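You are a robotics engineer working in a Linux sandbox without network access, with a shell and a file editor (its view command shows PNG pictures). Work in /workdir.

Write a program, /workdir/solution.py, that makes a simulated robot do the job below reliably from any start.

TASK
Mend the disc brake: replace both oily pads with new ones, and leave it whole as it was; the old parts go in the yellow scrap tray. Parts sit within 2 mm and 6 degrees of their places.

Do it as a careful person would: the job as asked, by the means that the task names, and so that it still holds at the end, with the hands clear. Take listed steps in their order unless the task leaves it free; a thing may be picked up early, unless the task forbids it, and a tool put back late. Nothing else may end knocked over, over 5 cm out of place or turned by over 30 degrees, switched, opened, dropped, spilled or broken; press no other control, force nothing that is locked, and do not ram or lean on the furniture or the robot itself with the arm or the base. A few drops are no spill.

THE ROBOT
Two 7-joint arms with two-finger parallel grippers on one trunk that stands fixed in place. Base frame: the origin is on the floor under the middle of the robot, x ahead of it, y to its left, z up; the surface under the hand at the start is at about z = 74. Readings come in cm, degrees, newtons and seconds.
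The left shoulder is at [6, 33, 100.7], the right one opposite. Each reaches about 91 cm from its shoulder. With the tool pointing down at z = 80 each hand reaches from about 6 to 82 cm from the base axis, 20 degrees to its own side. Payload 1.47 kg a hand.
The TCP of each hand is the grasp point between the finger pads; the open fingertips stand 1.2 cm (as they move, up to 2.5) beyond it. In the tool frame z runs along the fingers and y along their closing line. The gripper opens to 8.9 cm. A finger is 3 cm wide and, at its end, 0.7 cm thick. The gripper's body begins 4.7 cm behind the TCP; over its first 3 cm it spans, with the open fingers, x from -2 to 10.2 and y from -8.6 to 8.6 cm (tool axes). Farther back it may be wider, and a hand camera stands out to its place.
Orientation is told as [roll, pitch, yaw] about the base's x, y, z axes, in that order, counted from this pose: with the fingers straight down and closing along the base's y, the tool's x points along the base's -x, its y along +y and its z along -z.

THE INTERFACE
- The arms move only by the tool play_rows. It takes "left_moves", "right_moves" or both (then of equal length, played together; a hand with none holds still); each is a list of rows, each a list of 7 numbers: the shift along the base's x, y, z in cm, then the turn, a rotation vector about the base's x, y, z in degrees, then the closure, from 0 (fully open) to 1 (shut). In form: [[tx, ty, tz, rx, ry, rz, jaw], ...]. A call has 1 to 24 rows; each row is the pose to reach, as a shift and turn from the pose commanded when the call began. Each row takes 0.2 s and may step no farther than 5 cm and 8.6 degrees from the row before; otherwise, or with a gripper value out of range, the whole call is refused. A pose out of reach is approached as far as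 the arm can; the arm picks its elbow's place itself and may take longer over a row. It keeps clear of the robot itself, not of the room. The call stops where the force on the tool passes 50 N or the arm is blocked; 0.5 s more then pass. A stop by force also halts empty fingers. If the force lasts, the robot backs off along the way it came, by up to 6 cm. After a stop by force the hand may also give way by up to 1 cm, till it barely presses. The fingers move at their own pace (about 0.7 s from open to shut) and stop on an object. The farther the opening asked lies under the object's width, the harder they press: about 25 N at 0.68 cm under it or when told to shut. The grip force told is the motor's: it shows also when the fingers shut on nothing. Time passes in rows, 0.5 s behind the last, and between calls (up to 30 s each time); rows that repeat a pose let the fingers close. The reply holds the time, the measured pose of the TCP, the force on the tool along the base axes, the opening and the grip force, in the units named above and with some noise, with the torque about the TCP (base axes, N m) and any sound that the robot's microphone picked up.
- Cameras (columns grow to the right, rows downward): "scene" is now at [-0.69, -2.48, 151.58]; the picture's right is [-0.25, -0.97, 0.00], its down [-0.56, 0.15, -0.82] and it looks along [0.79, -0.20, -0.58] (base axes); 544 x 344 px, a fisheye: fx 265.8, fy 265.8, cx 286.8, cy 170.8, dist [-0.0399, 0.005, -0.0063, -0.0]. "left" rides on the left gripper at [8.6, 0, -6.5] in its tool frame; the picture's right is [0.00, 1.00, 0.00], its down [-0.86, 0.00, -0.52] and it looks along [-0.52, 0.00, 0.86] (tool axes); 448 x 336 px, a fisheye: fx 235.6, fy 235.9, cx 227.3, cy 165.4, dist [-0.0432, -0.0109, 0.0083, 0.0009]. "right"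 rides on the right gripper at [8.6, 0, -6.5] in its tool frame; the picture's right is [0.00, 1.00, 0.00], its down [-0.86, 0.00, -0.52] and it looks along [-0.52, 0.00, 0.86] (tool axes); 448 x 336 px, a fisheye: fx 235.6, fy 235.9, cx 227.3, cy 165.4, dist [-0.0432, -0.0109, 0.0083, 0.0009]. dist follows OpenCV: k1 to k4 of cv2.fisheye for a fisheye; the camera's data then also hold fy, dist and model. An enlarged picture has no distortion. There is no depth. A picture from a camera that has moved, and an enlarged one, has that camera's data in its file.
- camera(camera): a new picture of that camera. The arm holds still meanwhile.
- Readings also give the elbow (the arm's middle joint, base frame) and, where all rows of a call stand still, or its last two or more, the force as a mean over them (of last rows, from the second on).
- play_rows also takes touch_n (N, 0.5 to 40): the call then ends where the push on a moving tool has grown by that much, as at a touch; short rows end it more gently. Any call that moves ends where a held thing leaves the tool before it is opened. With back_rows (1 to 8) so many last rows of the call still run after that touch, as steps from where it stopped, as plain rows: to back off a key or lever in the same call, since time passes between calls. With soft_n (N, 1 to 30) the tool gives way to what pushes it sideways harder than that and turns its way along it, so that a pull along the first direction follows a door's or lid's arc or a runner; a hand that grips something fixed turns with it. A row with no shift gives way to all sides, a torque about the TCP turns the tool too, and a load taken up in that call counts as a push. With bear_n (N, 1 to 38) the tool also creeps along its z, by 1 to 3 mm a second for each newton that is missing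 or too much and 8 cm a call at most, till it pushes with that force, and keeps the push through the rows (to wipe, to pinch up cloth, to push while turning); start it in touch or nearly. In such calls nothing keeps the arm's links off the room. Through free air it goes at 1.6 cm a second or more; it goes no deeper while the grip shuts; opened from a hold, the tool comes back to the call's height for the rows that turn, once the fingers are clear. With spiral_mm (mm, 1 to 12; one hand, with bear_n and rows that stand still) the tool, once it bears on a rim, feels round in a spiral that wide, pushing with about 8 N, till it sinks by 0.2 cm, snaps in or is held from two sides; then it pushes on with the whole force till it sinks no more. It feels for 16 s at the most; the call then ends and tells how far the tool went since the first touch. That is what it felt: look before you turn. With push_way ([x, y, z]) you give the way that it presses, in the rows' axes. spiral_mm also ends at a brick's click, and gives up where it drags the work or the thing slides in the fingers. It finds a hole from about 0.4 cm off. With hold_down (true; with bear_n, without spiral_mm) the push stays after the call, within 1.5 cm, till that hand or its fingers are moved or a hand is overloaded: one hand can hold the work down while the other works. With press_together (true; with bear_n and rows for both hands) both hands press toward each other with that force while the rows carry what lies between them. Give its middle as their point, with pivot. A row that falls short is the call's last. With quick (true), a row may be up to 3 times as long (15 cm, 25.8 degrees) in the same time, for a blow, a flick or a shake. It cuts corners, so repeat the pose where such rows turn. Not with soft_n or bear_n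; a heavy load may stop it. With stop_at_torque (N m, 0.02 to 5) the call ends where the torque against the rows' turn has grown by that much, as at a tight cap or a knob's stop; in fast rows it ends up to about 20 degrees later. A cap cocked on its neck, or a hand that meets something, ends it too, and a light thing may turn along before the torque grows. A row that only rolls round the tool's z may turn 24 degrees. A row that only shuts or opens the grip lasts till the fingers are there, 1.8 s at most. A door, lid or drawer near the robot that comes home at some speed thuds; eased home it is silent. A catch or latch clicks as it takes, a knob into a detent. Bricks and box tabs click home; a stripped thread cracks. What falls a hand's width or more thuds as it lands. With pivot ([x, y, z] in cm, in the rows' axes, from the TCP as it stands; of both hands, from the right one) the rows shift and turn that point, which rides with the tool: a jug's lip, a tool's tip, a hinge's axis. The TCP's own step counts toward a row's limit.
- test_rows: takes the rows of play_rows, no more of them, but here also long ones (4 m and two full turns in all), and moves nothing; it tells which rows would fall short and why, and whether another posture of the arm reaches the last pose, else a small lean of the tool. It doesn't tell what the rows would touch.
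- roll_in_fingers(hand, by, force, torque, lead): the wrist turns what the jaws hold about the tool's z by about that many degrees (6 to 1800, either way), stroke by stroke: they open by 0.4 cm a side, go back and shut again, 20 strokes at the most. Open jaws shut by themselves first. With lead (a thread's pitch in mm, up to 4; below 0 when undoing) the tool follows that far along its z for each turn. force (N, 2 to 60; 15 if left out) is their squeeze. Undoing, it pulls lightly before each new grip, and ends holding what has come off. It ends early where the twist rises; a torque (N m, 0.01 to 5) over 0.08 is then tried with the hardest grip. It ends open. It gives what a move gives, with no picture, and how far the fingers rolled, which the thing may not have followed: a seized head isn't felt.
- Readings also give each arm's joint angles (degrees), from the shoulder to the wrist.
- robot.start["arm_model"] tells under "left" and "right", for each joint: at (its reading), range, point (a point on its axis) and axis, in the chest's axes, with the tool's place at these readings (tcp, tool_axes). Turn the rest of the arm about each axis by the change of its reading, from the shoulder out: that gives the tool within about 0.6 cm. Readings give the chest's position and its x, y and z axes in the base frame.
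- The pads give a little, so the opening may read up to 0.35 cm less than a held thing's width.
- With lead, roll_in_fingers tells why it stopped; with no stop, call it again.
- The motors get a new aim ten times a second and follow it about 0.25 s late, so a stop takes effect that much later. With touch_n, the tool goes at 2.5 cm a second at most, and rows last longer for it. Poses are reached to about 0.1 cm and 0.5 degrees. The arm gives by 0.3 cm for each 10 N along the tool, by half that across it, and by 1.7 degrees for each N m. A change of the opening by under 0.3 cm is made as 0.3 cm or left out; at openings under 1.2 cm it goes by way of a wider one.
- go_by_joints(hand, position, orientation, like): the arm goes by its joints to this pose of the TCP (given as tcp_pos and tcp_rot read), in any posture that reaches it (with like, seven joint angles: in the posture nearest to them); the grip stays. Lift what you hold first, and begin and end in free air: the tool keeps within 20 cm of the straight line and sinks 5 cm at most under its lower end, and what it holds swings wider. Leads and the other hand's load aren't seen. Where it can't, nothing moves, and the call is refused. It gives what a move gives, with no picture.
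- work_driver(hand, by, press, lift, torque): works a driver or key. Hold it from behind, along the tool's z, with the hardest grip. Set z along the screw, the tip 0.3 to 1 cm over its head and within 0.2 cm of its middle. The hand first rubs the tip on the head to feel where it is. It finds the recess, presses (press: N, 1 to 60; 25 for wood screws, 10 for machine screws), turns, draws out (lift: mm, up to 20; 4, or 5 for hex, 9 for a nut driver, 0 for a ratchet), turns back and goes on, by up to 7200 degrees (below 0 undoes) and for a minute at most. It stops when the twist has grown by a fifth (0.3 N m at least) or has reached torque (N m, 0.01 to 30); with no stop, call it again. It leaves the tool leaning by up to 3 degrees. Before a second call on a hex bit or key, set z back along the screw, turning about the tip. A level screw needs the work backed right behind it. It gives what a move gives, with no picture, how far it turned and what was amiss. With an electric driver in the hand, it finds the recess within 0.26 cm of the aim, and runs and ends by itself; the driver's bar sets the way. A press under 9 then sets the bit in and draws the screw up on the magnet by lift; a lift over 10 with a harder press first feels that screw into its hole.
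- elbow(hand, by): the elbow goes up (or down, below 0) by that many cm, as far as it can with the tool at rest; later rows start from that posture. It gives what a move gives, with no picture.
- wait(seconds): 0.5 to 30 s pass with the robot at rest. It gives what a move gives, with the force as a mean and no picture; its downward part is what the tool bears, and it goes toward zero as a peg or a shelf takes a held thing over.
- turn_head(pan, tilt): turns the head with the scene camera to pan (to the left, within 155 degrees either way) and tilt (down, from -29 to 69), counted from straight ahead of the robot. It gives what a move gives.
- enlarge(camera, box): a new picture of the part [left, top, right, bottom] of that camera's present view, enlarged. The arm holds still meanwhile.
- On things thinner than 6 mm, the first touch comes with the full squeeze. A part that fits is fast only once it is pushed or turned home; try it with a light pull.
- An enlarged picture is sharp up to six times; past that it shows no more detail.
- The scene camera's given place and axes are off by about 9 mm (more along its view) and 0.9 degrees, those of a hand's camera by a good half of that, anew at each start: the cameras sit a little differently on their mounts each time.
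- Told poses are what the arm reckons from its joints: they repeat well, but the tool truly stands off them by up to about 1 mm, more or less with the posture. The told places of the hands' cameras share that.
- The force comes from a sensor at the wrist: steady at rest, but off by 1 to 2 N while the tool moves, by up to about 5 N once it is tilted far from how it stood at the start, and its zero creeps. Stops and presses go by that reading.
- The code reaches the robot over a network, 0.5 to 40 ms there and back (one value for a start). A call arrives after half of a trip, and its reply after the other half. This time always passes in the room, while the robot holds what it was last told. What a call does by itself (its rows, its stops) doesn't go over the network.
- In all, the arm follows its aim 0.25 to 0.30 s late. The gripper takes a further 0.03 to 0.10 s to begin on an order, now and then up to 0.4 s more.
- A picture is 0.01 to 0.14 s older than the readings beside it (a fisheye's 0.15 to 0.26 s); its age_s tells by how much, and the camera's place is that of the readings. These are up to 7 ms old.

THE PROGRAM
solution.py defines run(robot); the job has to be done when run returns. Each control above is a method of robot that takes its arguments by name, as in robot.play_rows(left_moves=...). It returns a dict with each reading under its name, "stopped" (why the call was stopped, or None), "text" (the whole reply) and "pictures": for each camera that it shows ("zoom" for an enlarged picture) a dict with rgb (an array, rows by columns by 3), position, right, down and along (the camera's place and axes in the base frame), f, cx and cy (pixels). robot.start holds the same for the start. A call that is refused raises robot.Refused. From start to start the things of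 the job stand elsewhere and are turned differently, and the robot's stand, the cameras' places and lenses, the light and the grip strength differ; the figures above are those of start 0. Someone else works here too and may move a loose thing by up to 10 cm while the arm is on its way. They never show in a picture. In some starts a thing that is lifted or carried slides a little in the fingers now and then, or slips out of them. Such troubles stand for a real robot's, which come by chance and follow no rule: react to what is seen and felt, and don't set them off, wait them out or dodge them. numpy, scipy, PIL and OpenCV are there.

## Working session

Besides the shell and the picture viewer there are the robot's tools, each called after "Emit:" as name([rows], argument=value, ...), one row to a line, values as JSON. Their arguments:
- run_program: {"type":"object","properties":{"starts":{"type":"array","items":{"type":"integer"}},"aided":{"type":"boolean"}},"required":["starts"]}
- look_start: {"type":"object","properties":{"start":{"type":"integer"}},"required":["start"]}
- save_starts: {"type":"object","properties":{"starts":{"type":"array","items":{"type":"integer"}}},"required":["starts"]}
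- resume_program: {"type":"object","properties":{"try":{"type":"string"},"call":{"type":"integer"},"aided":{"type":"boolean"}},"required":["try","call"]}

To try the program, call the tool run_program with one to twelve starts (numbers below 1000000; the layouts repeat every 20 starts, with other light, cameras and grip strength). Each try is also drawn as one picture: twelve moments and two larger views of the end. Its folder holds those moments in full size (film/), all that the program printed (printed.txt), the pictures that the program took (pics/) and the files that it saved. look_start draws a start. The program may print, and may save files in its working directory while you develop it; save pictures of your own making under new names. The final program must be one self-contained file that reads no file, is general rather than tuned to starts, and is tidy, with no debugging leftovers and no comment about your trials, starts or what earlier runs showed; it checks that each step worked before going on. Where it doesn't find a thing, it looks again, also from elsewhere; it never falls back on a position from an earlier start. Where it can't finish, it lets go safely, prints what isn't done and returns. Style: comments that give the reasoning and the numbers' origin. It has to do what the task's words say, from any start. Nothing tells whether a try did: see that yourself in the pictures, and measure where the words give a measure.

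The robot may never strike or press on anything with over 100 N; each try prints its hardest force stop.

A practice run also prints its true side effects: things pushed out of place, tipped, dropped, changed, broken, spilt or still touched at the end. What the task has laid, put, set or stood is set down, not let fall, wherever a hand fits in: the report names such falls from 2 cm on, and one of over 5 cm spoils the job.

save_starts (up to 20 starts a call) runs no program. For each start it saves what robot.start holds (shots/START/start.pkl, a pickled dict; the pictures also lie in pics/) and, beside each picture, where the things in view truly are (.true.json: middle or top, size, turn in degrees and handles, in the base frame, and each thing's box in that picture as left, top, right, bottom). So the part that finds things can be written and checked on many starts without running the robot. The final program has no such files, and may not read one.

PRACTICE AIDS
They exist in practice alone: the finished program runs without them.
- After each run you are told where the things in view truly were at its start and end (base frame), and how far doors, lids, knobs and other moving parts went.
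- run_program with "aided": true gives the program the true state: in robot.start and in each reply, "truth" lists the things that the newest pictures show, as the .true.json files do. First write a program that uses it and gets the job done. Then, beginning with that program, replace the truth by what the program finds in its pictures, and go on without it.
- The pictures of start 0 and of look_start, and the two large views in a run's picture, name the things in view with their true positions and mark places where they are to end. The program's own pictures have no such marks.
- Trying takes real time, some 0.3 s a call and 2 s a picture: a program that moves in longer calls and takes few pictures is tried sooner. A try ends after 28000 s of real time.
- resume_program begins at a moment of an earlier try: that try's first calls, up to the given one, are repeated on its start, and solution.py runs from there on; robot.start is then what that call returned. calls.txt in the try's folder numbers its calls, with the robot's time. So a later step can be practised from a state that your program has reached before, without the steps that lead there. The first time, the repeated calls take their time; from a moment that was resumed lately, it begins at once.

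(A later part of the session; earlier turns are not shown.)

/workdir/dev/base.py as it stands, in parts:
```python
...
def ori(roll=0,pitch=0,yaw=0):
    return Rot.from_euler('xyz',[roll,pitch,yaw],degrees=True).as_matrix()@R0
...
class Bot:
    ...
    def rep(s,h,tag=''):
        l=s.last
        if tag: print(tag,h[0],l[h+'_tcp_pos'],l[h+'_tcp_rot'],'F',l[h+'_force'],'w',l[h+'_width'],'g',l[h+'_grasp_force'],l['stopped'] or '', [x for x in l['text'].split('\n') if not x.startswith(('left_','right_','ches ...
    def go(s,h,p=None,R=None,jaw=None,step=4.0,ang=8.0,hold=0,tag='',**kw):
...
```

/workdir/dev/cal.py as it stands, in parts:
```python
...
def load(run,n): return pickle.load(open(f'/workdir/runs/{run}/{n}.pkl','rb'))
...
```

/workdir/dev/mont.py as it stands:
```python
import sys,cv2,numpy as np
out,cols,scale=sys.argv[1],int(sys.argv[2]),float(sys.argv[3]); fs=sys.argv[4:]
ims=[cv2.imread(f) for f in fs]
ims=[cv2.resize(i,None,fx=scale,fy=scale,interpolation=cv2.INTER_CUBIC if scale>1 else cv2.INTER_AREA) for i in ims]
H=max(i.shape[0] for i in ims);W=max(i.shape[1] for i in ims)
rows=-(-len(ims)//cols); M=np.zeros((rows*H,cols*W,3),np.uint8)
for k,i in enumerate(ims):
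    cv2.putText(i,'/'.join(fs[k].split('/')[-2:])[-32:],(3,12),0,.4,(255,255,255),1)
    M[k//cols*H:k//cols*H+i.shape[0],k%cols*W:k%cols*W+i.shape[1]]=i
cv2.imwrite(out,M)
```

Emit:
resume_program(try="005_start0", call=38, aided=true)

```text
start 0: the program ran to its end; ended at 136 s after 72 calls; force stops 0; side effects: new pad right is still touched; brake pin is still touched; picture: runs/006_start0/film.png
truly, at the start (base frame, cm): new silver pad middle [45.5, 19.0, 77.3], turned -90.0 degrees; new silver pad middle [45.5, 13.0, 77.3], turned 90.0 degrees; pad pin middle [45.5, 1.7, 82.3], turned 0.0 degrees; oily pad middle [45.5, 2.5, 81.9], turned -90.0 degrees; oily pad middle [45.5, 1.5, 81.9], turned 90.0 degrees; scrap tray top [44.5, -14.5, 75.3], turned -90.0 degrees; yellow scrap tray middle [44.5, -14.5, 75.9], turned -90.0 degrees; brake caliper middle [45.5, 2.0, 78.8], turned -90.0 degrees; brake board middle [43.5, 2.0, 75.1], turned -90.0 degrees; brake leaflet middle [68.6, 2.9, 87.3], turned -89.0 degrees; green lead middle [58.7, -41.0, 74.3]
truly, at the end (base frame, cm): new silver pad middle [45.5, 19.0, 77.3], turned -90.0 degrees; new silver pad middle [45.3, 2.2, 87.4], turned 90.0 degrees; pad pin middle [30.0, -29.0, 93.1], turned 0.0 degrees; oily pad middle [44.7, -11.9, 76.2], turned 93.0 degrees; oily pad middle [44.7, -12.3, 75.6], turned 89.0 degrees; scrap tray top [44.5, -14.5, 75.3], turned -90.0 degrees; brake caliper middle [45.5, 1.9, 78.8], turned -90.0 degrees; brake board middle [43.5, 2.0, 75.1], turned -90.0 degrees; yellow scrap tray middle [44.5, -14.5, 75.9], turned -90.0 degrees; brake leaflet middle [68.6, 2.9, 87.3], turned -89.0 degrees; green lead middle [58.7, -41.0, 74.3];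 red lead middle [58.7, -53.4, 74.3]
 T: new s [45.5, 19.0, 77.3] y-90.0 t1 | new s [45.5, 2.1, 84.7] y90.0 t39 | brake [45.5, 1.9, 78.8] y-90.0 t0
try 0 -0.1 l [45.64, 1.43, 84.34] [0.0, -0.3, 89.8] F [0.5, 1.2, 1.3] w 4.17 g 25.1  ["left joints allow a turn about the tool's z of: [130.0, -260.0]"]
  T: new s [45.5, 19.0, 77.3] y-90.0 t1 | new s [45.6, 2.1, 84.5] y90.0 t40 | brake [45.5, 1.9, 78.8] y-90.0 t0
try 0 -0.15 l [45.6, 1.4, 84.32] [0.0, -0.3, 89.8] F [0.3, 1.2, 1.4] w 4.17 g 25.0  ["left joints allow a turn about the tool's z of: [130.0, -260.0]"]
  T: new s [45.5, 19.0, 77.3] y-90.0 t1 | new s [45.6, 2.1, 84.5] y90.0 t41 | brake [45.5, 1.9, 78.8] y-90.0 t0
try 0 -0.2 l [45.55, 1.29, 84.29] [0.0, -0.3, 89.8] F [-0.6, 0.9, 1.3] w 4.17 g 24.6  ["left joints allow a turn about the tool's z of: [130.0, -260.0]"]
  T: new s [45.5, 19.0, 77.3] y-90.0 t1 | new s [45.5, 2.0, 84.5] y90.0 t42 | brake [45.5, 1.9, 78.8] y-90.0 t0
try 0.1 0 l [45.69, 1.48, 84.17] [0.0, -0.2, 89.8] F [0.3, -0.2, -0.1] w 4.11 g 25.1  ["left joints allow a turn about the tool's z of: [130.0, -260.0]"]
  T: new s [45.5, 19.0, 77.3] y-90.0 t1 | new s [45.7, 2.2, 84.3] y90.0 t42 | brake [45.5, 1.9, 78.8] y-90.0 t0
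try 0.2 0 l [45.74, 1.46, 84.23] [0.0, -0.2, 89.8] F [0.5, 0.0, -0.1] w 4.11 g 24.9  ["left joints allow a turn about the tool's z of: [130.0, -260.0]"]
  T: new s [45.5, 19.0, 77.3] y-90.0 t1 | new s [45.7, 2.2, 84.4] y90.0 t42 | brake [45.5, 1.9, 78.8] y-90.0 t0
try 0.3 0 l [45.92, 1.5, 84.22] [0.0, -0.2, 89.8] F [0.3, -0.4, 0.0] w 4.11 g 24.6  ["left joints allow a turn about the tool's z of: [130.0, -260.0]"]
  T: new s [45.5, 19.0, 77.3] y-90.0 t1 | new s [45.9, 2.2, 84.4] y90.0 t42 | brake [45.5, 1.9, 78.8] y-90.0 t0
try -0.1 0 l [45.49, 1.43, 84.18] [0.0, -0.2, 89.8] F [-0.1, -0.4, 0.0] w 4.11 g 24.5  ["left joints allow a turn about the tool's z of: [130.0, -260.0]"]
  T: new s [45.5, 19.0, 77.3] y-90.0 t1 | new s [45.5, 2.2, 84.3] y90.0 t42 | brake [45.5, 1.9, 78.8] y-90.0 t0
try -0.2 0 l [45.32, 1.43, 84.17] [0.0, -0.2, 89.8] F [0.3, 0.0, -0.5] w 4.11 g 25.1  ["left joints allow a turn about the tool's z of: [130.0, -260.0]"]
  T: new s [45.5, 19.0, 77.3] y-90.0 t1 | new s [45.3, 2.2, 84.4] y90.0 t42 | brake [45.5, 1.9, 78.8] y-90.0 t0
try -0.3 0 l [45.27, 1.46, 84.2] [0.0, -0.2, 89.8] F [0.1, -0.2, -0.3] w 4.11 g 24.9  ["left joints allow a turn about the tool's z of: [130.0, -260.0]"]
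  T: new s [45.5, 19.0, 77.3] y-90.0 t1 | new s [45.3, 2.2, 84.4] y90.0 t42 | brake [45.5, 1.9, 78.8] y-90.0 t0
```

```bash
cd /workdir; sed -i "s/'head pan','truth'/'head pan','truth','left joints allow','right joints allow'/" dev/base.py; cd runs/006_start0; sed 's/\["left joints allow.*//; s/new s \[45.5, 19.0, 77.3\] y-90.0 t1 |//' printed.txt | head -28 | cut -c1-165; python3 ../../dev/mont.py ../../pics/m.png 4 1 b0.png slot0.png slot1.png slot2.png slot3.png slot4.png b1.png b2.png
```

```text
over l [44.66, -12.37, 87.35] [0.1, -33.9, 89.7] F [0.7, 0.2, -0.6] w 4.17 g 25.5  ['left hand out of reach, approached as far as the arm can: row 5 (row 5: the arm 
  T: oily  [44.7, -10.4, 85.1] y-90.0 t33 | oily  [44.7, -11.2, 84.6] y90.0 t34
down l [44.7, -12.31, 81.23] [0.1, -33.8, 89.7] F [0.1, -0.1, -0.4] w 4.2 g 24.7 stopped in row 2 (left hand): the force on the tool changed by as much as was asked;
  T: oily  [44.7, -10.3, 79.0] y-90.0 t36 | oily  [44.7, -11.1, 78.4] y90.0 t34
open l [44.71, -12.31, 81.24] [0.1, -33.8, 89.7] F [0.0, -0.2, -0.1] w 4.79 g 0.0  
  T: oily  [44.7, -11.9, 76.2] y93.0 t94 | oily  [44.7, -12.3, 75.6] y89.0 t85
up l [44.58, -12.19, 89.02] [0.1, -33.8, 89.7] F [-0.2, 0.1, -0.3] w 4.79 g 0.1  ['left hand out of reach, approached as far as the arm can: row 3 (row 3: the arm is
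  T: oily  [44.7, -11.9, 76.2] y93.0 t94 | oily  [44.7, -12.3, 75.6] y89.0 t85
grip l [45.4, 13.16, 77.64] [0.0, -0.2, 89.8] F [0.5, -0.2, 0.1] w 4.11 g 25.3  
  T:  new s [45.4, 13.0, 77.3] y90.0 t1
lift l [45.44, 13.15, 85.68] [0.0, -0.2, 89.8] F [0.5, -0.3, -0.1] w 4.11 g 24.9  
  T:  new s [45.4, 13.0, 85.3] y90.0 t1
hover l [45.45, 1.59, 85.27] [0.0, -0.2, 89.8] F [0.2, -0.5, 0.3] w 4.11 g 24.4  
  T:  new s [45.5, 1.9, 85.0] y90.0 t20 | brake [45.5, 1.9, 78.8] y-90.0 t0
try 0 0 l [45.43, 1.59, 85.2] [0.0, -0.2, 89.8] F [0.1, 0.0, 0.0] w 4.11 g 25.0 stopped in row 1 (left hand): the force on the tool changed by as much as was asked; 
  T:  new s [45.4, 2.1, 85.1] y90.0 t27 | brake [45.5, 1.9, 78.8] y-90.0 t0
try 0 0.05 l [45.58, 1.55, 84.95] [0.0, -0.2, 89.8] F [0.3, -0.1, -0.3] w 4.11 g 24.6 stopped in row 1 (left hand): the force on the tool changed by as much as was a
  T:  new s [45.6, 2.1, 84.9] y90.0 t30 | brake [45.5, 1.9, 78.8] y-90.0 t0
try 0 0.1 l [45.55, 1.67, 84.93] [0.0, -0.2, 89.8] F [0.5, 0.1, 0.0] w 4.11 g 24.8 stopped in row 1 (left hand): the force on the tool changed by as much as was aske
  T:  new s [45.6, 2.2, 84.9] y90.0 t32 | brake [45.5, 1.9, 78.8] y-90.0 t0
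try 0 0.15 l [45.51, 1.66, 84.76] [0.0, -0.2, 89.8] F [0.2, -0.6, -0.4] w 4.11 g 25.1 stopped in row 1 (left hand): the force on the tool changed by as much as was a
  T:  new s [45.5, 2.3, 84.8] y90.0 t35 | brake [45.5, 1.9, 78.8] y-90.0 t0
try 0 0.2 l [45.57, 1.76, 84.29] [0.0, -0.2, 89.8] F [0.2, 0.0, 0.0] w 4.11 g 24.6 stopped in row 1 (left hand): the force on the tool changed by as much as was aske
  T:  new s [45.6, 2.4, 84.4] y90.0 t36 | brake [45.5, 1.9, 78.8] y-90.0 t0
try 0 0.3 l [45.54, 1.79, 84.23] [0.0, -0.2, 89.8] F [0.2, 0.5, -0.1] w 4.11 g 24.8  
  T:  new s [45.5, 2.4, 84.3] y90.0 t37 | brake [45.5, 1.9, 78.8] y-90.0 t0
try 0 -0.05 l [45.52, 1.41, 84.62] [0.0, -0.2, 89.8] F [0.2, 0.0, -0.4] w 4.11 g 24.5 stopped in row 1 (left hand): the force on the tool changed by as much as was a
  T:  new s [45.5, 2.1, 84.7] y90.0 t39 | brake [45.5, 1.9, 78.8] y-90.0 t0
```

View /workdir/pics/m.png

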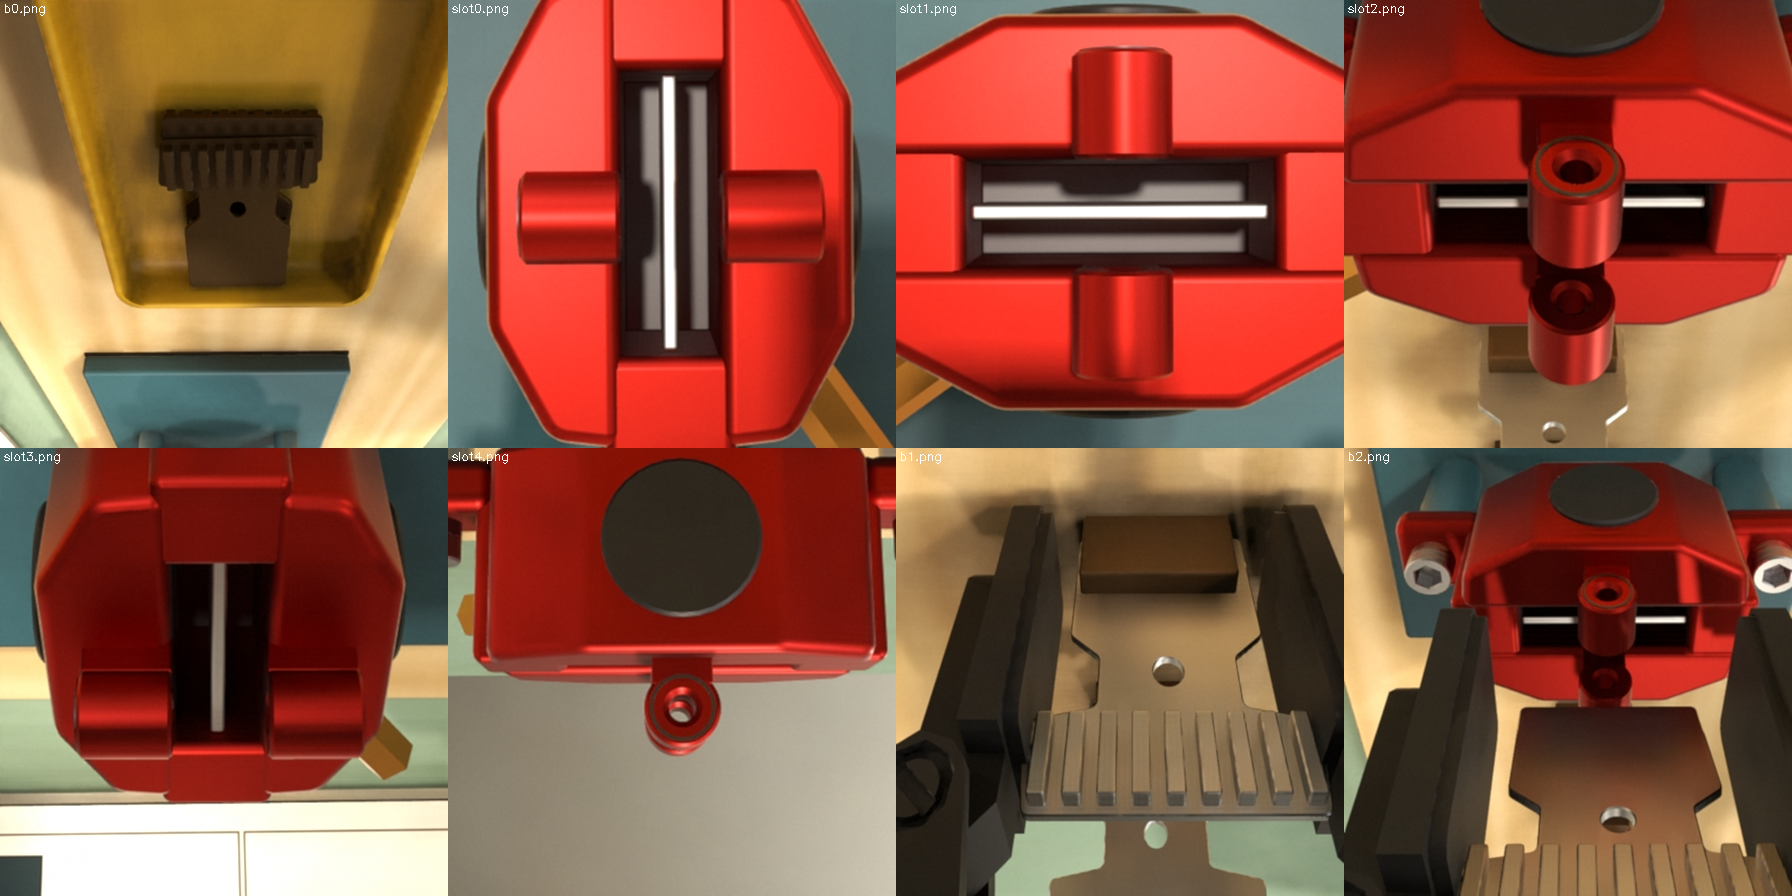

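```bash
cd /workdir/runs/006_start0; grep "out of reach" printed.txt | cut -c80-700; cd ../../dev; cat > ik.py <<'EOF'
from cal import *
D=pickle.load(open('/workdir/shots/0/start.pkl','rb')); AM=D['arm_model']; CH=np.array([0,0,100.71])
def fk(h,q):
    m=AM[h]; R=np.eye(3); t=np.zeros(3); pts=[]
    for a,p,dq in zip(m['axis'],m['point'],np.array(q)-m['at']):
        a=np.array(a)/np.linalg.norm(a); p=np.array(p); pts.append(R@p+t+CH); Q=Rot.from_rotvec(a*dq,degrees=True).as_matrix()
        t=R@(p-Q@p)+t; R=R@Q
    return R@m['tcp']+t+CH,R@np.array(m['tool_axes']).T,pts
def ik(h,p,R,q0=None):
    m=AM[h]; lo,hi=np.array(m['range']).T; q0=np.array(m['at']) if q0 is None else q0
    def res(q):
        a,B,_=fk(h,q); return np.r_[a-p,Rot.from_matrix(B@R.T).as_rotvec(degrees=True)*.3,(q-q0)*1e-3]
    s=least_squares(res,np.clip(q0,lo+6,hi-6),bounds=(lo+5,hi-5),max_nfev=60)
    return s.x,np.linalg.norm(s.fun[:6])
if __name__=='__main__':
    for T in [(44.5,-14.5),(44.5,-19.5),(54.5,-19.5),(54.5,-4.5),(44.5,-4.5)]:
        for yaw,t in [(90,0),(90,30),(90,55),(135,45),(135,60),(160,55),(180,55),(0,-55),(-45,-55),(-20,-55)]:
            R=ori(0,-t,yaw) ; R=ori(0,0,yaw); R=R@Rot.from_euler('y',t,degrees=True).as_matrix()
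            p=np.array([*T,75.7])-R[:,2]*3.5
            q0=np.array([82,20,-58,112,21,58,-155+yaw])
            q,e=ik('left',p,R,q0); print(T,yaw,t,'z',R[:,2].round(2),'x',R[:,0].round(2),'err %.2f'%e,q.round(0))
EOF
python3 ik.py | head -32
```

```text
.5  ['left hand out of reach, approached as far as the arm can: row 5 (row 5: the arm is stretched; short by 2.4 cm and 5.0 degrees)', "left joints allow a turn about the tool's z of: [140.0, -220.0]"]
  ['left hand out of reach, approached as far as the arm can: row 3 (row 3: the arm is stretched; short by 2.3 cm and 0.0 degrees)', "left joints allow a turn about the tool's z of: [140.0, -220.0]"]
(44.5, -14.5) 90 0 z [ 0.  0. -1.] x [-0. -1.  0.] err 0.00 [ 81.  46. -39.  90.  33.  55. -58.]
(44.5, -14.5) 90 30 z [-0.   -0.5  -0.87] x [-0.   -0.87  0.5 ] err 0.00 [  76.   35.  -33.  111.   76.   38. -102.]
(44.5, -14.5) 90 55 z [-0.   -0.82 -0.57] x [-0.   -0.57  0.82] err 0.00 [  75.   40.  -40.  119.  114.   60. -137.]
(44.5, -14.5) 135 45 z [ 0.5  -0.5  -0.71] x [ 0.5  -0.5   0.71] err 0.00 [ 68.  35. -15. 133.   2. -31.  12.]
(44.5, -14.5) 135 60 z [ 0.61 -0.61 -0.5 ] x [ 0.35 -0.35  0.87] err 0.00 [ 75.  49. -22. 133.   6. -57.  19.]
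(44.5, -14.5) 160 55 z [ 0.77 -0.28 -0.57] x [ 0.54 -0.2   0.82] err 0.00 [111.  57. -44. 126.  44. -22.  26.]
(44.5, -14.5) 180 55 z [ 0.82 -0.   -0.57] x [ 0.57 -0.    0.82] err 0.00 [127.  76. -65. 117.  31.  13.  65.]
(44.5, -14.5) 0 -55 z [ 0.82  0.   -0.57] x [-0.57  0.   -0.82] err 0.00 [ 128.   76.  -65.  117.   31.   13. -115.]
(44.5, -14.5) -45 -55 z [ 0.58 -0.58 -0.57] x [-0.41  0.41 -0.82] err 0.00 [  73.   44.  -20.  134.    3.  -49. -163.]
(44.5, -14.5) -20 -55 z [ 0.77 -0.28 -0.57] x [-0.54  0.2  -0.82] err 0.00 [ 111.   57.  -44.  126.   44.  -22. -154.]
(44.5, -19.5) 90 0 z [ 0.  0. -1.] x [-0. -1.  0.] err 0.00 [ 78.  53. -37.  76.  34.  61. -54.]
(44.5, -19.5) 90 30 z [-0.   -0.5  -0.87] x [-0.   -0.87  0.5 ] err 0.00 [ 75.  40. -30. 103.  73.  37. -94.]
(44.5, -19.5) 90 55 z [-0.   -0.82 -0.57] x [-0.   -0.57  0.82] err 0.00 [  77.   44.  -38.  112.  116.   57. -132.]
(44.5, -19.5) 135 45 z [ 0.5  -0.5  -0.71] x [ 0.5  -0.5   0.71] err 0.00 [ 71.  39. -14. 124.  10. -26.   8.]
(44.5, -19.5) 135 60 z [ 0.61 -0.61 -0.5 ] x [ 0.35 -0.35  0.87] err 0.00 [ 79.  51. -22. 125.  10. -50.  18.]
(44.5, -19.5) 160 55 z [ 0.77 -0.28 -0.57] x [ 0.54 -0.2   0.82] err 0.00 [116.  66. -50. 116.  46. -12.  30.]
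(44.5, -19.5) 180 55 z [ 0.82 -0.   -0.57] x [ 0.57 -0.    0.82] err 0.00 [124.  79. -66. 106.  26.  20.  70.]
(44.5, -19.5) 0 -55 z [ 0.82  0.   -0.57] x [-0.57  0.   -0.82] err 0.00 [ 124.   79.  -66.  106.   26.   20. -110.]
(44.5, -19.5) -45 -55 z [ 0.58 -0.58 -0.57] x [-0.41  0.41 -0.82] err 0.00 [  76.   46.  -20.  126.    9.  -42. -165.]
(44.5, -19.5) -20 -55 z [ 0.77 -0.28 -0.57] x [-0.54  0.2  -0.82] err 0.00 [ 116.   66.  -50.  116.   46.  -12. -150.]
(54.5, -19.5) 90 0 z [ 0.  0. -1.] x [-0. -1.  0.] err 0.00 [ 60.  71. -35.  41.  34.  75. -53.]
(54.5, -19.5) 90 30 z [-0.   -0.5  -0.87] x [-0.   -0.87  0.5 ] err 0.00 [ 61.  51. -27.  83.  65.  45. -90.]
(54.5, -19.5) 90 55 z [-0.   -0.82 -0.57] x [-0.   -0.57  0.82] err 0.00 [  59.   52.  -30.   93.  106.   57. -125.]
(54.5, -19.5) 135 45 z [ 0.5  -0.5  -0.71] x [ 0.5  -0.5   0.71] err 0.00 [ 95.  62. -53.  97. 119.  23. -77.]
(54.5, -19.5) 135 60 z [ 0.61 -0.61 -0.5 ] x [ 0.35 -0.35  0.87] err 0.00 [110.  84. -69. 105. 158.  36. -85.]
(54.5, -19.5) 160 55 z [ 0.77 -0.28 -0.57] x [ 0.54 -0.2   0.82] err 0.00 [ 95.  65. -44. 105.  38. -14.  25.]
(54.5, -19.5) 180 55 z [ 0.82 -0.   -0.57] x [ 0.57 -0.    0.82] err 0.00 [107.  80. -64.  95.  26.  17.  64.]
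(54.5, -19.5) 0 -55 z [ 0.82  0.   -0.57] x [-0.57  0.   -0.82] err 0.00 [ 107.   80.  -64.   95.   26.   17. -116.]
(54.5, -19.5) -45 -55 z [ 0.58 -0.58 -0.57] x [-0.41  0.41 -0.82] err 0.00 [  58.   51.  -13.  112.   -3.  -36. -167.]
(54.5, -19.5) -20 -55 z [ 0.77 -0.28 -0.57] x [-0.54  0.2  -0.82] err 0.00 [  95.   65.  -44.  105.   38.  -14. -155.]
(54.5, -4.5) 90 0 z [ 0.  0. -1.] x [-0. -1.  0.] err 0.00 [ 68.  47. -39.  90.  34.  56. -72.]
(54.5, -4.5) 90 30 z [-0.   -0.5  -0.87] x [-0.   -0.87  0.5 ] err 0.00 [  60.   39.  -35.  106.   72.   48. -110.]
```

```bash
cd /workdir && cat > dev/e5.py <<'EOF'
import numpy as np, cv2, pickle
from scipy.spatial.transform import Rotation as Rot
R0=np.diag([-1.,1.,-1.])
def ori(roll=0,pitch=0,yaw=0): return Rot.from_euler('xyz',[roll,pitch,yaw],degrees=True).as_matrix()@R0
def run(robot):
    S=dict(last=robot.start,jaw=dict(left=0.,right=0.),held={},prev={})
    def pose(h): return np.array(S['last'][h+'_tcp_pos']),ori(*S['last'][h+'_tcp_rot'])
    def things(n): return [t for t in S['last']['truth'] if t['name']==n]
    def watch(tag):
        for h,n in S['held'].items():
            p,R=pose(h); c=things(n)
            if not c: continue
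            t=min(c,key=lambda t:np.linalg.norm(t['centre']-p-R[:,2]*2.5))
            rel=R.T@(t['centre']-p); tilt=t['tilt']
            old=S['prev'].get(h)
            if old is None or np.abs(rel-old[0]).max()>.16 or (abs(tilt-old[1])>1.5 and abs(R[2,2])>.99):
                print('  HELD' if old is None else '  SLIP',tag,S['last']['time_s'],h,n,rel.round(2),tilt,t['yaw'],'w',S['last'][h+'_width'],'g',S['last'][h+'_grasp_force']); S['prev'][h]=(rel,tilt)
        for n in ('brake caliper','yellow scrap tray'):
            c=things(n)
            if c:
                v=np.r_[c[0]['centre'],c[0]['yaw']/10]
                if n in S['prev'] and np.abs(v-S['prev'][n]).max()>.05: print('  MOVED',tag,n,(v-S['prev'][n]).round(2))
                S['prev'][n]=v
    def shift(h,d=(0,0,0),rv=(0,0,0),w=None,step=3.5,hold=0,tag='',say=False,**kw):
        if w is not None: S['jaw'][h]=float(np.clip(1-w/8.9,0,1))
        d=np.array(d,float); rv=np.array(rv,float)
        n=max(1,int(np.ceil(np.linalg.norm(d)/step)),int(np.ceil(np.linalg.norm(rv)/8)))
        rows=[[*map(float,np.r_[d,rv]*min(1,(i+1)/n)),S['jaw'][h]] for i in range(n+hold)]
        l=S['last']=robot.play_rows(**{h+'_moves':rows},**kw)
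        ex=[x for x in l['text'].split('\n') if not x.startswith(('left_','right_','chest','time_s','head pan','truth','left joints','right joints'))]
        if say or ex or (l['stopped'] and 'asked' not in l['stopped']): print(tag,h[0],l[h+'_tcp_pos'],'F',l[h+'_force'],'w',l[h+'_width'],'g',l[h+'_grasp_force'],(l['stopped'] or '')[:200 if 'asked' not in (l['stopped'] or '') else 14],ex or '')
        watch(tag)
    def go(h,p,R=None,**kw):
        q,Q=pose(h); R=Q if R is None else R
        shift(h,p-q,Rot.from_matrix(R@Q.T).as_rotvec(degrees=True),**kw)
    def look(c):
        r=robot.camera(camera=c); S['last']={**S['last'],**r}; watch('look')
    def centre(n): return np.array(things(n)[0]['centre'])*[1,1,0]
    C=centre('brake caliper')
    robot.turn_head(pan=float(np.degrees(np.arctan2(C[1],C[0]))),tilt=55)
    RR=ori(0,0,-90); RL=ori(0,0,90)
    go('left',np.array([35,C[1]+32,100]),RL)
    go('right',C+[0,-3.27,92],RR,w=2.4); look('right'); C=centre('brake caliper')
    go('right',C+[0,-3.27,86],RR); go('right',C+[0,-3.27,84.25],RR,touch_n=6)
    shift('right',w=0,tag='grip pin',say=True); G=pose('right')[0]; S['held']['right']='pad pin'
    shift('right',[0,-4.5,0],step=.4,tag='pull')
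    shift('right',[0,-2,3],tag='pin up')
    go('right',C+[-14,-30,88],RR,tag='park')
    for side,fy in ((-1,-4.6),(1,0.1)):
        go('left',C+[0,side*.455-1,92],RL,w=5.2); look('left'); C=centre('brake caliper')
        go('left',C+[0,side*.455-1,84.5],RL,step=2)
        shift('left',w=0,tag='grip old',say=True); S['held']['left']='oily pad'; S['prev'].pop('left',0)
        shift('left',[0,0,5],step=1,tag='lift old')
        Rt=ori(0,45,90); off=Rt@[-1,0,5.0]; T=centre('yellow scrap tray')
        go('left',T+[0,fy,85]-off,Rt,tag='carry old'); look('left'); T=centre('yellow scrap tray')
        go('left',T+[0,fy,76.8]-off,Rt,tag='lower old')
        go('left',T+[0,fy,75.2]-off,Rt,touch_n=2.5,tag='down',say=True)
        del S['held']['left']; shift('left',w=4.8)
        shift('left',[0,0,9]); print('  laid',[(t['centre'],t['tilt']) for t in things('oily pad')])
    for side,sy in ((1,17),(-1,11)):
        go('left',C+[0,sy-4,92],RL,w=5.2); look('left'); C=centre('brake caliper')
        t=min(things('new silver pad'),key=lambda t:np.linalg.norm(t['centre']-C-[0,sy,77]))
        P=np.array(t['centre'])*[1,1,0]+[0,-side*.07,0]; e=0 if side==1 else -1
        go('left',P+[0,e,85],RL); go('left',P+[0,e,79.9],RL,step=2)
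        shift('left',w=0,tag='grip new',say=True); S['held']['left']='new silver pad'; S['prev'].pop('left',0)
        shift('left',[0,0,3],step=1,tag='lift new'); shift('left',[0,0,8],tag='lift new')
        go('left',C+[0,side*.25+e,90.6],RL,tag='carry new'); look('left'); C=centre('brake caliper')
        t=max(things('new silver pad'),key=lambda t:t['centre'][2]); rel=t['centre']-pose('left')[0]+[0,-side*.07,0]
        go('left',C+[0,side*.25,84.4]-rel,RL,touch_n=3,tag='enter')
        go('left',C+[0,side*.47,84.4]-rel,RL,tag='side')
        go('left',C+[0,side*.47,81.7]-rel,RL,touch_n=3,tag='seat',say=True)
        del S['held']['left']; shift('left',w=5.0); shift('left',[0,0,5]); print('  seated',[((t['centre']-C).round(2).tolist(),t['tilt']) for t in things('new silver pad')])
    go('left',np.array([35,C[1]+28,100]),RL)
    go('right',C+[0,-9,88],RR,tag='back'); look('right'); C=centre('brake caliper')
    rel=things('pad pin')[0]['centre']-pose('right')[0]
    go('right',C+[0,-.37-4.3,82.32]-rel,RR,tag='front'); go('right',C+[0,-.37-4.0,82.32]-rel,RR,tag='front')
    shift('right',[0,2.2,0],touch_n=8,tag='in1',say=True)
    for i in range(7):
        shift('right',[0,.3,0],hold=2,tag='in2',say=True); d=things('pad pin')[0]['centre']-centre('brake caliper'); 
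        if d[1]>-.42: break
    print('pin',d.round(2))
    del S['held']['right']; shift('right',w=2.4); shift('right',[0,-1,10])
    print('END pin',(things('pad pin')[0]['centre']-centre('brake caliper')).round(2))
EOF
cp dev/e5.py solution.py
```

```text
(no output)
```

Emit:
run_program(starts=[0], aided=true)

```text
start 0: the program ran to its end; ended at 90 s after 75 calls; force stops 0; side effects: none; picture: runs/007_start0/film.png
truly, at the start (base frame, cm): new silver pad middle [45.5, 19.0, 77.3], turned -90.0 degrees; new silver pad middle [45.5, 13.0, 77.3], turned 90.0 degrees; pad pin middle [45.5, 1.7, 82.3], turned 0.0 degrees; oily pad middle [45.5, 2.5, 81.9], turned -90.0 degrees; oily pad middle [45.5, 1.5, 81.9], turned 90.0 degrees; scrap tray top [44.5, -14.5, 75.3], turned -90.0 degrees; yellow scrap tray middle [44.5, -14.5, 75.9], turned -90.0 degrees; brake caliper middle [45.5, 2.0, 78.8], turned -90.0 degrees; brake board middle [43.5, 2.0, 75.1], turned -90.0 degrees; brake leaflet middle [68.6, 2.9, 87.3], turned -89.0 degrees; green lead middle [58.7, -41.0, 74.3]
truly, at the end (base frame, cm): new silver pad middle [45.3, 3.5, 81.9], turned -90.0 degrees; new silver pad middle [45.4, 2.5, 81.9], turned 90.0 degrees; pad pin middle [45.3, 1.3, 82.3], turned 0.0 degrees; oily pad middle [44.5, -11.8, 75.6], turned -89.0 degrees; oily pad middle [44.7, -16.9, 75.6], turned -89.0 degrees; scrap tray top [44.5, -14.5, 75.3], turned -90.0 degrees; brake caliper middle [45.3, 3.0, 78.8], turned -90.0 degrees; brake board middle [43.5, 2.0, 75.1], turned -90.0 degrees; yellow scrap tray middle [44.5, -14.5, 75.9], turned -90.0 degrees; brake leaflet middle [68.6, 2.9, 87.3], turned -89.0 degrees
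HELD lift old 23.5 left oily pad [-0.92 -0.04  2.54] 1 90.0 w 4.17 g 24.9
down l [44.53, -16.25, 79.64] F [0.4, -0.3, 0.5] w 4.17 g 24.6 stopped in row ["stopped in row 1 (left hand): the force on the tool changed by as much as was asked; the commanded pose now lies on the row's line, as far along as the tool got"]
  laid [([45.3, 2.1, 81.9], 0), ([44.6, -16.8, 75.6], 95)]
grip old l [45.25, 1.06, 84.51] F [0.9, 0.1, -0.3] w 4.17 g 24.6  
  HELD lift old 36.2 left oily pad [-0.95  0.03  2.61] 1 -90.0 w 4.17 g 25.2
down l [44.44, -11.64, 79.93] F [0.3, -0.3, 0.2] w 4.17 g 25.2 stopped in row ["stopped in row 1 (left hand): the force on the tool changed by as much as was asked; the commanded pose now lies on the row's line, as far along as the tool got"]
  laid [([44.5, -11.8, 75.6], 85), ([44.7, -16.9, 75.6], 95)]
grip new l [45.47, 18.85, 79.96] F [0.3, 0.0, 0.5] w 4.17 g 24.9  
  HELD lift new 49.2 left new silver pad [-0.12  0.05  2.67] 1 -90.0 w 4.17 g 25.1
seat l [45.31, 1.95, 86.12] F [-0.3, -0.5, -0.3] w 4.17 g 25.0 stopped in row ["stopped in row 1 (left hand): the force on the tool changed by as much as was asked; the commanded pose now lies on the row's line, as far along as the tool got"]
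  seated [([0.0, 0.5, 81.9], 0), ([0.2, 11.4, 77.3], 1)]
grip new l [45.44, 11.98, 79.94] F [0.1, 0.3, 0.3] w 4.17 g 25.3  
  HELD lift new 63.0 left new silver pad [-0.96 -0.03  2.64] 2 90.0 w 4.17 g 25.2
seat l [45.27, 0.06, 85.07] F [0.8, -0.1, -0.4] w 4.17 g 24.8 stopped in row ["stopped in row 1 (left hand): the force on the tool changed by as much as was asked; the commanded pose now lies on the row's line, as far along as the tool got"]
  seated [([0.0, 0.5, 81.9], 0), ([0.0, -0.6, 81.9], 0)]
in1 r [45.3, -3.43, 84.23] F [0.7, -0.4, -1.1] w 1.09 g 24.9  
in2 r [45.3, -3.29, 84.24] F [0.4, -2.8, -0.7] w 1.09 g 24.7  
in2 r [45.32, -3.13, 84.25] F [-0.2, -5.4, -0.4] w 1.09 g 24.8  
in2 r [45.32, -2.7, 84.28] F [-0.4, -4.3, -0.7] w 1.09 g 25.0  
  MOVED in2 brake caliper [0.  0.3 0.  0. ]
in2 r [45.37, -2.52, 84.24] F [-1.0, -6.3, 0.5] w 1.09 g 24.7  
  MOVED in2 brake caliper [0.  0.2 0.  0. ]
in2 r [45.35, -2.22, 84.26] F [1.1, -5.5, -0.9] w 1.09 g 24.6  
  MOVED in2 brake caliper [0.  0.3 0.  0. ]
in2 r [45.35, -1.89, 84.24] F [0.1, -4.3, 0.4] w 1.09 g 24.8  
  MOVED in2 brake caliper [0.  0.3 0.  0. ]
in2 r [45.35, -1.55, 84.26] F [-0.2, -4.4, -0.6] w 1.09 g 24.5  
  MOVED in2 brake caliper [0.  0.3 0.  0. ]
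pin [ 0.  -1.7 82.4]
END pin [ 0.  -1.7 82.3]
```

```bash
cd /workdir/runs/007_start0; head -12 printed.txt | cut -c1-150; sed -n 1,80p calls.txt | awk '{printf "%s:%s ", $1, $2}'
```

```text
grip pin r [45.46, -1.22, 84.28] F [0.6, 0.0, -0.4] w 1.09 g 25.0  
pull r [45.43, -5.77, 84.27] F [-0.3, -0.2, -0.2] w 1.09 g 24.6  ['heard: pop']
  HELD pull 13.2 right pad pin [ 2.87 -0.02  1.96] 90 1.0 w 1.09 g 24.6
  MOVED pull brake caliper [-0.2 -0.4  0.   0. ]
grip old l [45.23, 0.16, 84.49] F [0.3, 0.1, 0.1] w 4.17 g 25.0  
  HELD lift old 23.5 left oily pad [-0.92 -0.04  2.54] 1 90.0 w 4.17 g 24.9
down l [44.53, -16.25, 79.64] F [0.4, -0.3, 0.5] w 4.17 g 24.6 stopped in row ["stopped in row 1 (left hand): the force on the tool changed by as much
  laid [([45.3, 2.1, 81.9], 0), ([44.6, -16.8, 75.6], 95)]
grip old l [45.25, 1.06, 84.51] F [0.9, 0.1, -0.3] w 4.17 g 24.6  
  HELD lift old 36.2 left oily pad [-0.95  0.03  2.61] 1 -90.0 w 4.17 g 25.2
down l [44.44, -11.64, 79.93] F [0.3, -0.3, 0.2] w 4.17 g 25.2 stopped in row ["stopped in row 1 (left hand): the force on the tool changed by as much
  laid [([44.5, -11.8, 75.6], 85), ([44.7, -16.9, 75.6], 95)]
1:1.3 2:4.2 3:7.2 4:7.2 5:8.1 6:9.3 7:10.3 8:13.2 9:14.1 10:16.3 11:19.0 12:19.0 13:20.3 14:22.0 15:23.5 16:25.4 17:25.4 18:26.6 19:28.1 20:29.0 21:30.1 22:31.9 23:31.9 24:33.2 25:34.7 26:36.2 27:38.1 28:38.1 29:39.2 30:40.5 31:41.5 32:42.8 33:44.9 34:44.9 35:46.0 36:47.2 37:48.1 38:49.2 39:50.4 40:51.9 41:51.9 42:53.9 43:54.6 44:55.9 45:56.8 46:57.7 47:58.7 48:58.7 49:59.8 50:61.0 51:61.9 52:63.0 53:64.2 54:65.5 55:65.5 56:67.4 57:68.2 58:69.9 59:70.8 60:71.8 61:74.3 62:76.4 63:76.5 64:77.4 65:78.1 66:79.5 67:80.7 68:81.8 69:82.9 70:84.1 71:85.2 72:86.3 73:87.5 74:88.8 75:90.0 
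```

View /workdir/runs/007_start0/film.png

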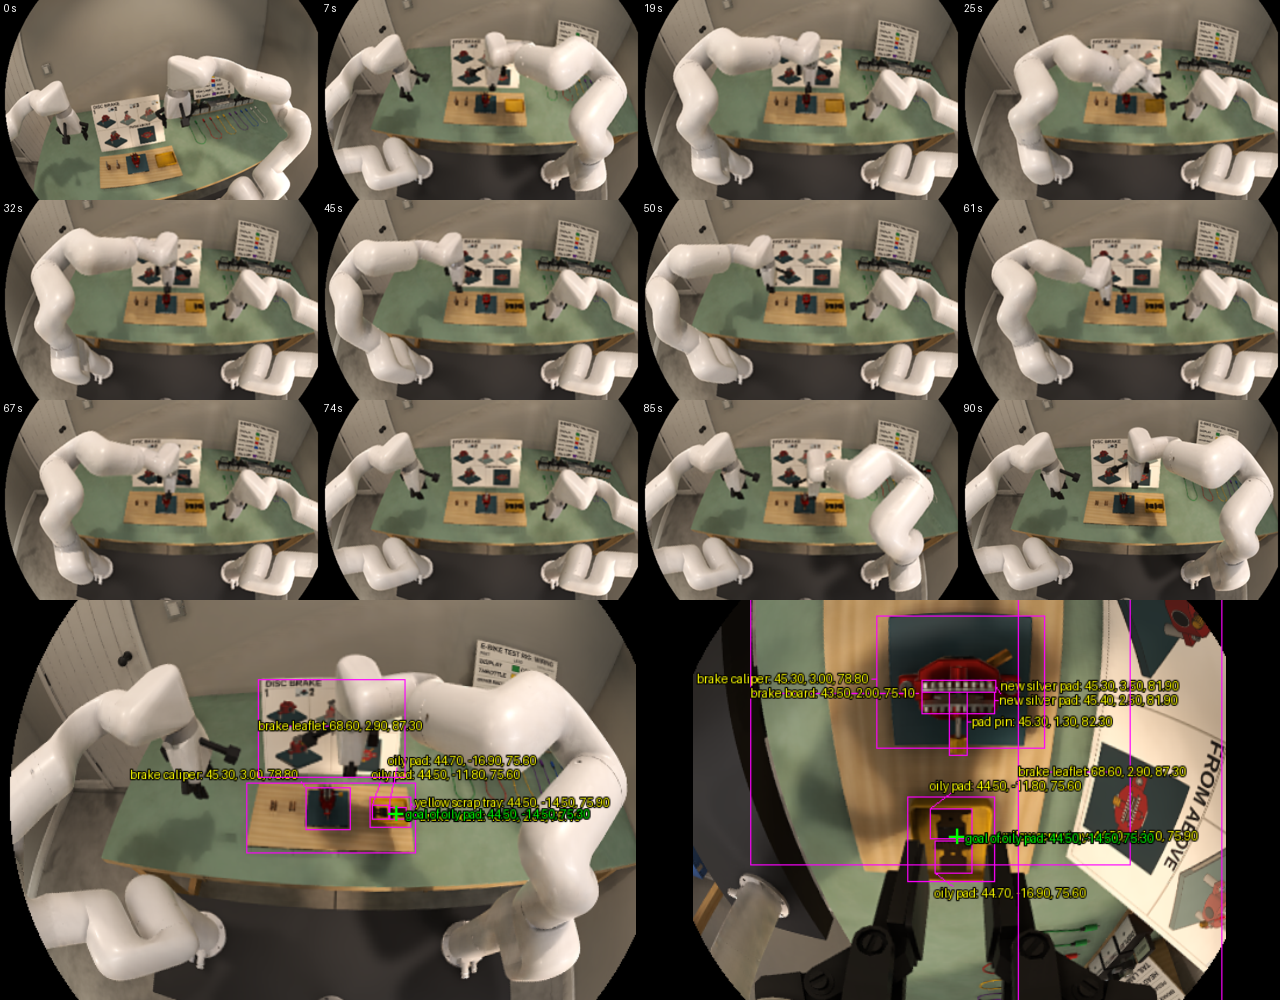

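```bash
cd /workdir && python3 - <<'EOF'
s=open('dev/e5.py').read()
s=s.replace("'left joints','right joints'))]","'left joints','right joints','stopped in'))]")
s=s.replace("""    go('left',np.array([35,C[1]+32,100]),RL)
""","""    def hold():
        RH=ori(0,-30,0); off=RH@[1.35,0,2.4]; K=centre('brake caliper')
        go('left',K+[-8,6,90]-off,RH,w=0); look('left'); K=centre('brake caliper')
        go('left',K+[-3.5,4.5,77]-off,RH); go('left',K+[-3.5,4.5,75.5]-off,RH,touch_n=3,tag='touch')
        shift('left',bear_n=18,hold_down=True,push_way=[0,0,-1],hold=3,tag='hold',say=True)
    def unhold(): shift('left',[0,0,2]); shift('left',[-2,4,14],w=5.2)
    hold()
""")
s=s.replace("""    shift('right',[0,-2,3],tag='pin up')
    go('right',C+[-14,-30,88],RR,tag='park')
""","""    shift('right',[0,-2,3],tag='pin up')
    go('right',C+[-14,-30,88],RR,tag='park'); unhold()
""")
s=s.replace("    go('left',np.array([35,C[1]+28,100]),RL)\n","    go('left',C+[-5,8,97],ori(0,-15,0)); hold()\n")
s=s.replace("""    for i in range(7):
        shift('right',[0,.3,0],hold=2,tag='in2',say=True); d=things('pad pin')[0]['centre']-centre('brake caliper'); 
        if d[1]>-.42: break
""","""    shift('right',[0,2.6,0],step=.25,touch_n=18,tag='in2',say=True); d=things('pad pin')[0]['centre']-centre('brake caliper')
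""")
s=s.replace("shift('right',[0,-1,10])","shift('right',[0,-1,10]); unhold()")
s=s.replace("tag='grip old',say=True","tag='grip old'").replace("tag='grip new',say=True","tag='grip new'").replace("tag='down',say=True","tag='down'")
s=s.replace("print('  HELD' if old is None else '  SLIP',tag","(old is None or print('  SLIP from',old,tag").replace("'g',S['last'][h+'_grasp_force']); S['prev'][h]=(rel,tilt)","'g',S['last'][h+'_grasp_force'])); S['prev'][h]=(rel.round(2),tilt)")
open('dev/e5.py','w').write(s)
EOF
cp dev/e5.py solution.py
```

```text
(no output)
```

Emit:
run_program(starts=[0], aided=true)

```text
start 0: the program ran to its end; ended at 100 s after 82 calls; force stops 0; side effects: none; picture: runs/008_start0/film.png
truly, at the start (base frame, cm): new silver pad middle [45.5, 19.0, 77.3], turned -90.0 degrees; new silver pad middle [45.5, 13.0, 77.3], turned 90.0 degrees; pad pin middle [45.5, 1.7, 82.3], turned 0.0 degrees; oily pad middle [45.5, 2.5, 81.9], turned -90.0 degrees; oily pad middle [45.5, 1.5, 81.9], turned 90.0 degrees; scrap tray top [44.5, -14.5, 75.3], turned -90.0 degrees; yellow scrap tray middle [44.5, -14.5, 75.9], turned -90.0 degrees; brake caliper middle [45.5, 2.0, 78.8], turned -90.0 degrees; brake board middle [43.5, 2.0, 75.1], turned -90.0 degrees; brake leaflet middle [68.6, 2.9, 87.3], turned -89.0 degrees; green lead middle [58.7, -41.0, 74.3]
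truly, at the end (base frame, cm): new silver pad middle [45.6, 2.4, 81.9], turned -91.0 degrees; new silver pad middle [45.6, 1.4, 81.9], turned 90.0 degrees; pad pin middle [45.6, 1.5, 82.3], turned -1.0 degrees; oily pad middle [44.5, -12.3, 75.6], turned -90.0 degrees; oily pad middle [44.6, -17.2, 75.6], turned -90.0 degrees; scrap tray top [44.5, -14.5, 75.3], turned -90.0 degrees; brake caliper middle [45.6, 1.9, 78.8], turned -90.0 degrees; brake board middle [43.5, 2.0, 75.1], turned -90.0 degrees; yellow scrap tray middle [44.5, -14.5, 75.9], turned -90.0 degrees; brake leaflet middle [68.6, 2.9, 87.3], turned -89.0 degrees
hold l [41.99, 6.48, 78.95] F [-3.4, 3.6, 16.5] w 0.0 g 18.8  
grip pin r [45.52, -1.27, 84.32] F [0.8, -0.6, -0.3] w 1.09 g 24.9  
pull r [45.41, -5.78, 84.28] F [-0.6, -0.1, -0.2] w 1.09 g 24.9  ['heard: pop']
  MOVED pull brake caliper [ 0.  -0.1  0.   0. ]
  MOVED pin up brake caliper [ 0.   0.   0.  -0.1]
  laid [([45.5, 2.4, 81.9], 0), ([44.6, -17.2, 75.6], 95)]
  laid [([44.5, -12.3, 75.6], 85), ([44.6, -17.2, 75.6], 95)]
seat l [45.52, 2.37, 86.04] F [0.2, -0.5, -1.8] w 4.17 g 24.9 stopped in row 
  seated [([0.0, 0.5, 81.9], 0), ([0.0, 11.1, 77.3], 1)]
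seat l [45.52, 0.46, 86.53] F [0.6, 0.1, -0.5] w 4.17 g 25.0 stopped in row 
  seated [([0.0, 0.5, 81.9], 0), ([0.0, -0.5, 81.9], 0)]
hold l [42.05, 6.39, 78.96] F [-2.6, 4.0, 16.9] w 0.0 g 19.2  
in1 r [45.48, -3.12, 84.37] F [1.7, -2.1, -0.6] w 1.12 g 24.9  
  MOVED in1 brake caliper [ 0.  -0.1  0.   0. ]
in2 r [45.54, -1.22, 84.29] F [-1.9, -13.7, 3.3] w 1.09 g 24.8  ['heard: snap']
  MOVED in2 brake caliper [0.1 0.1 0.  0.1]
pin [ 0.  -0.4 82.3]
END pin [ 0.  -0.4 82.3]
```

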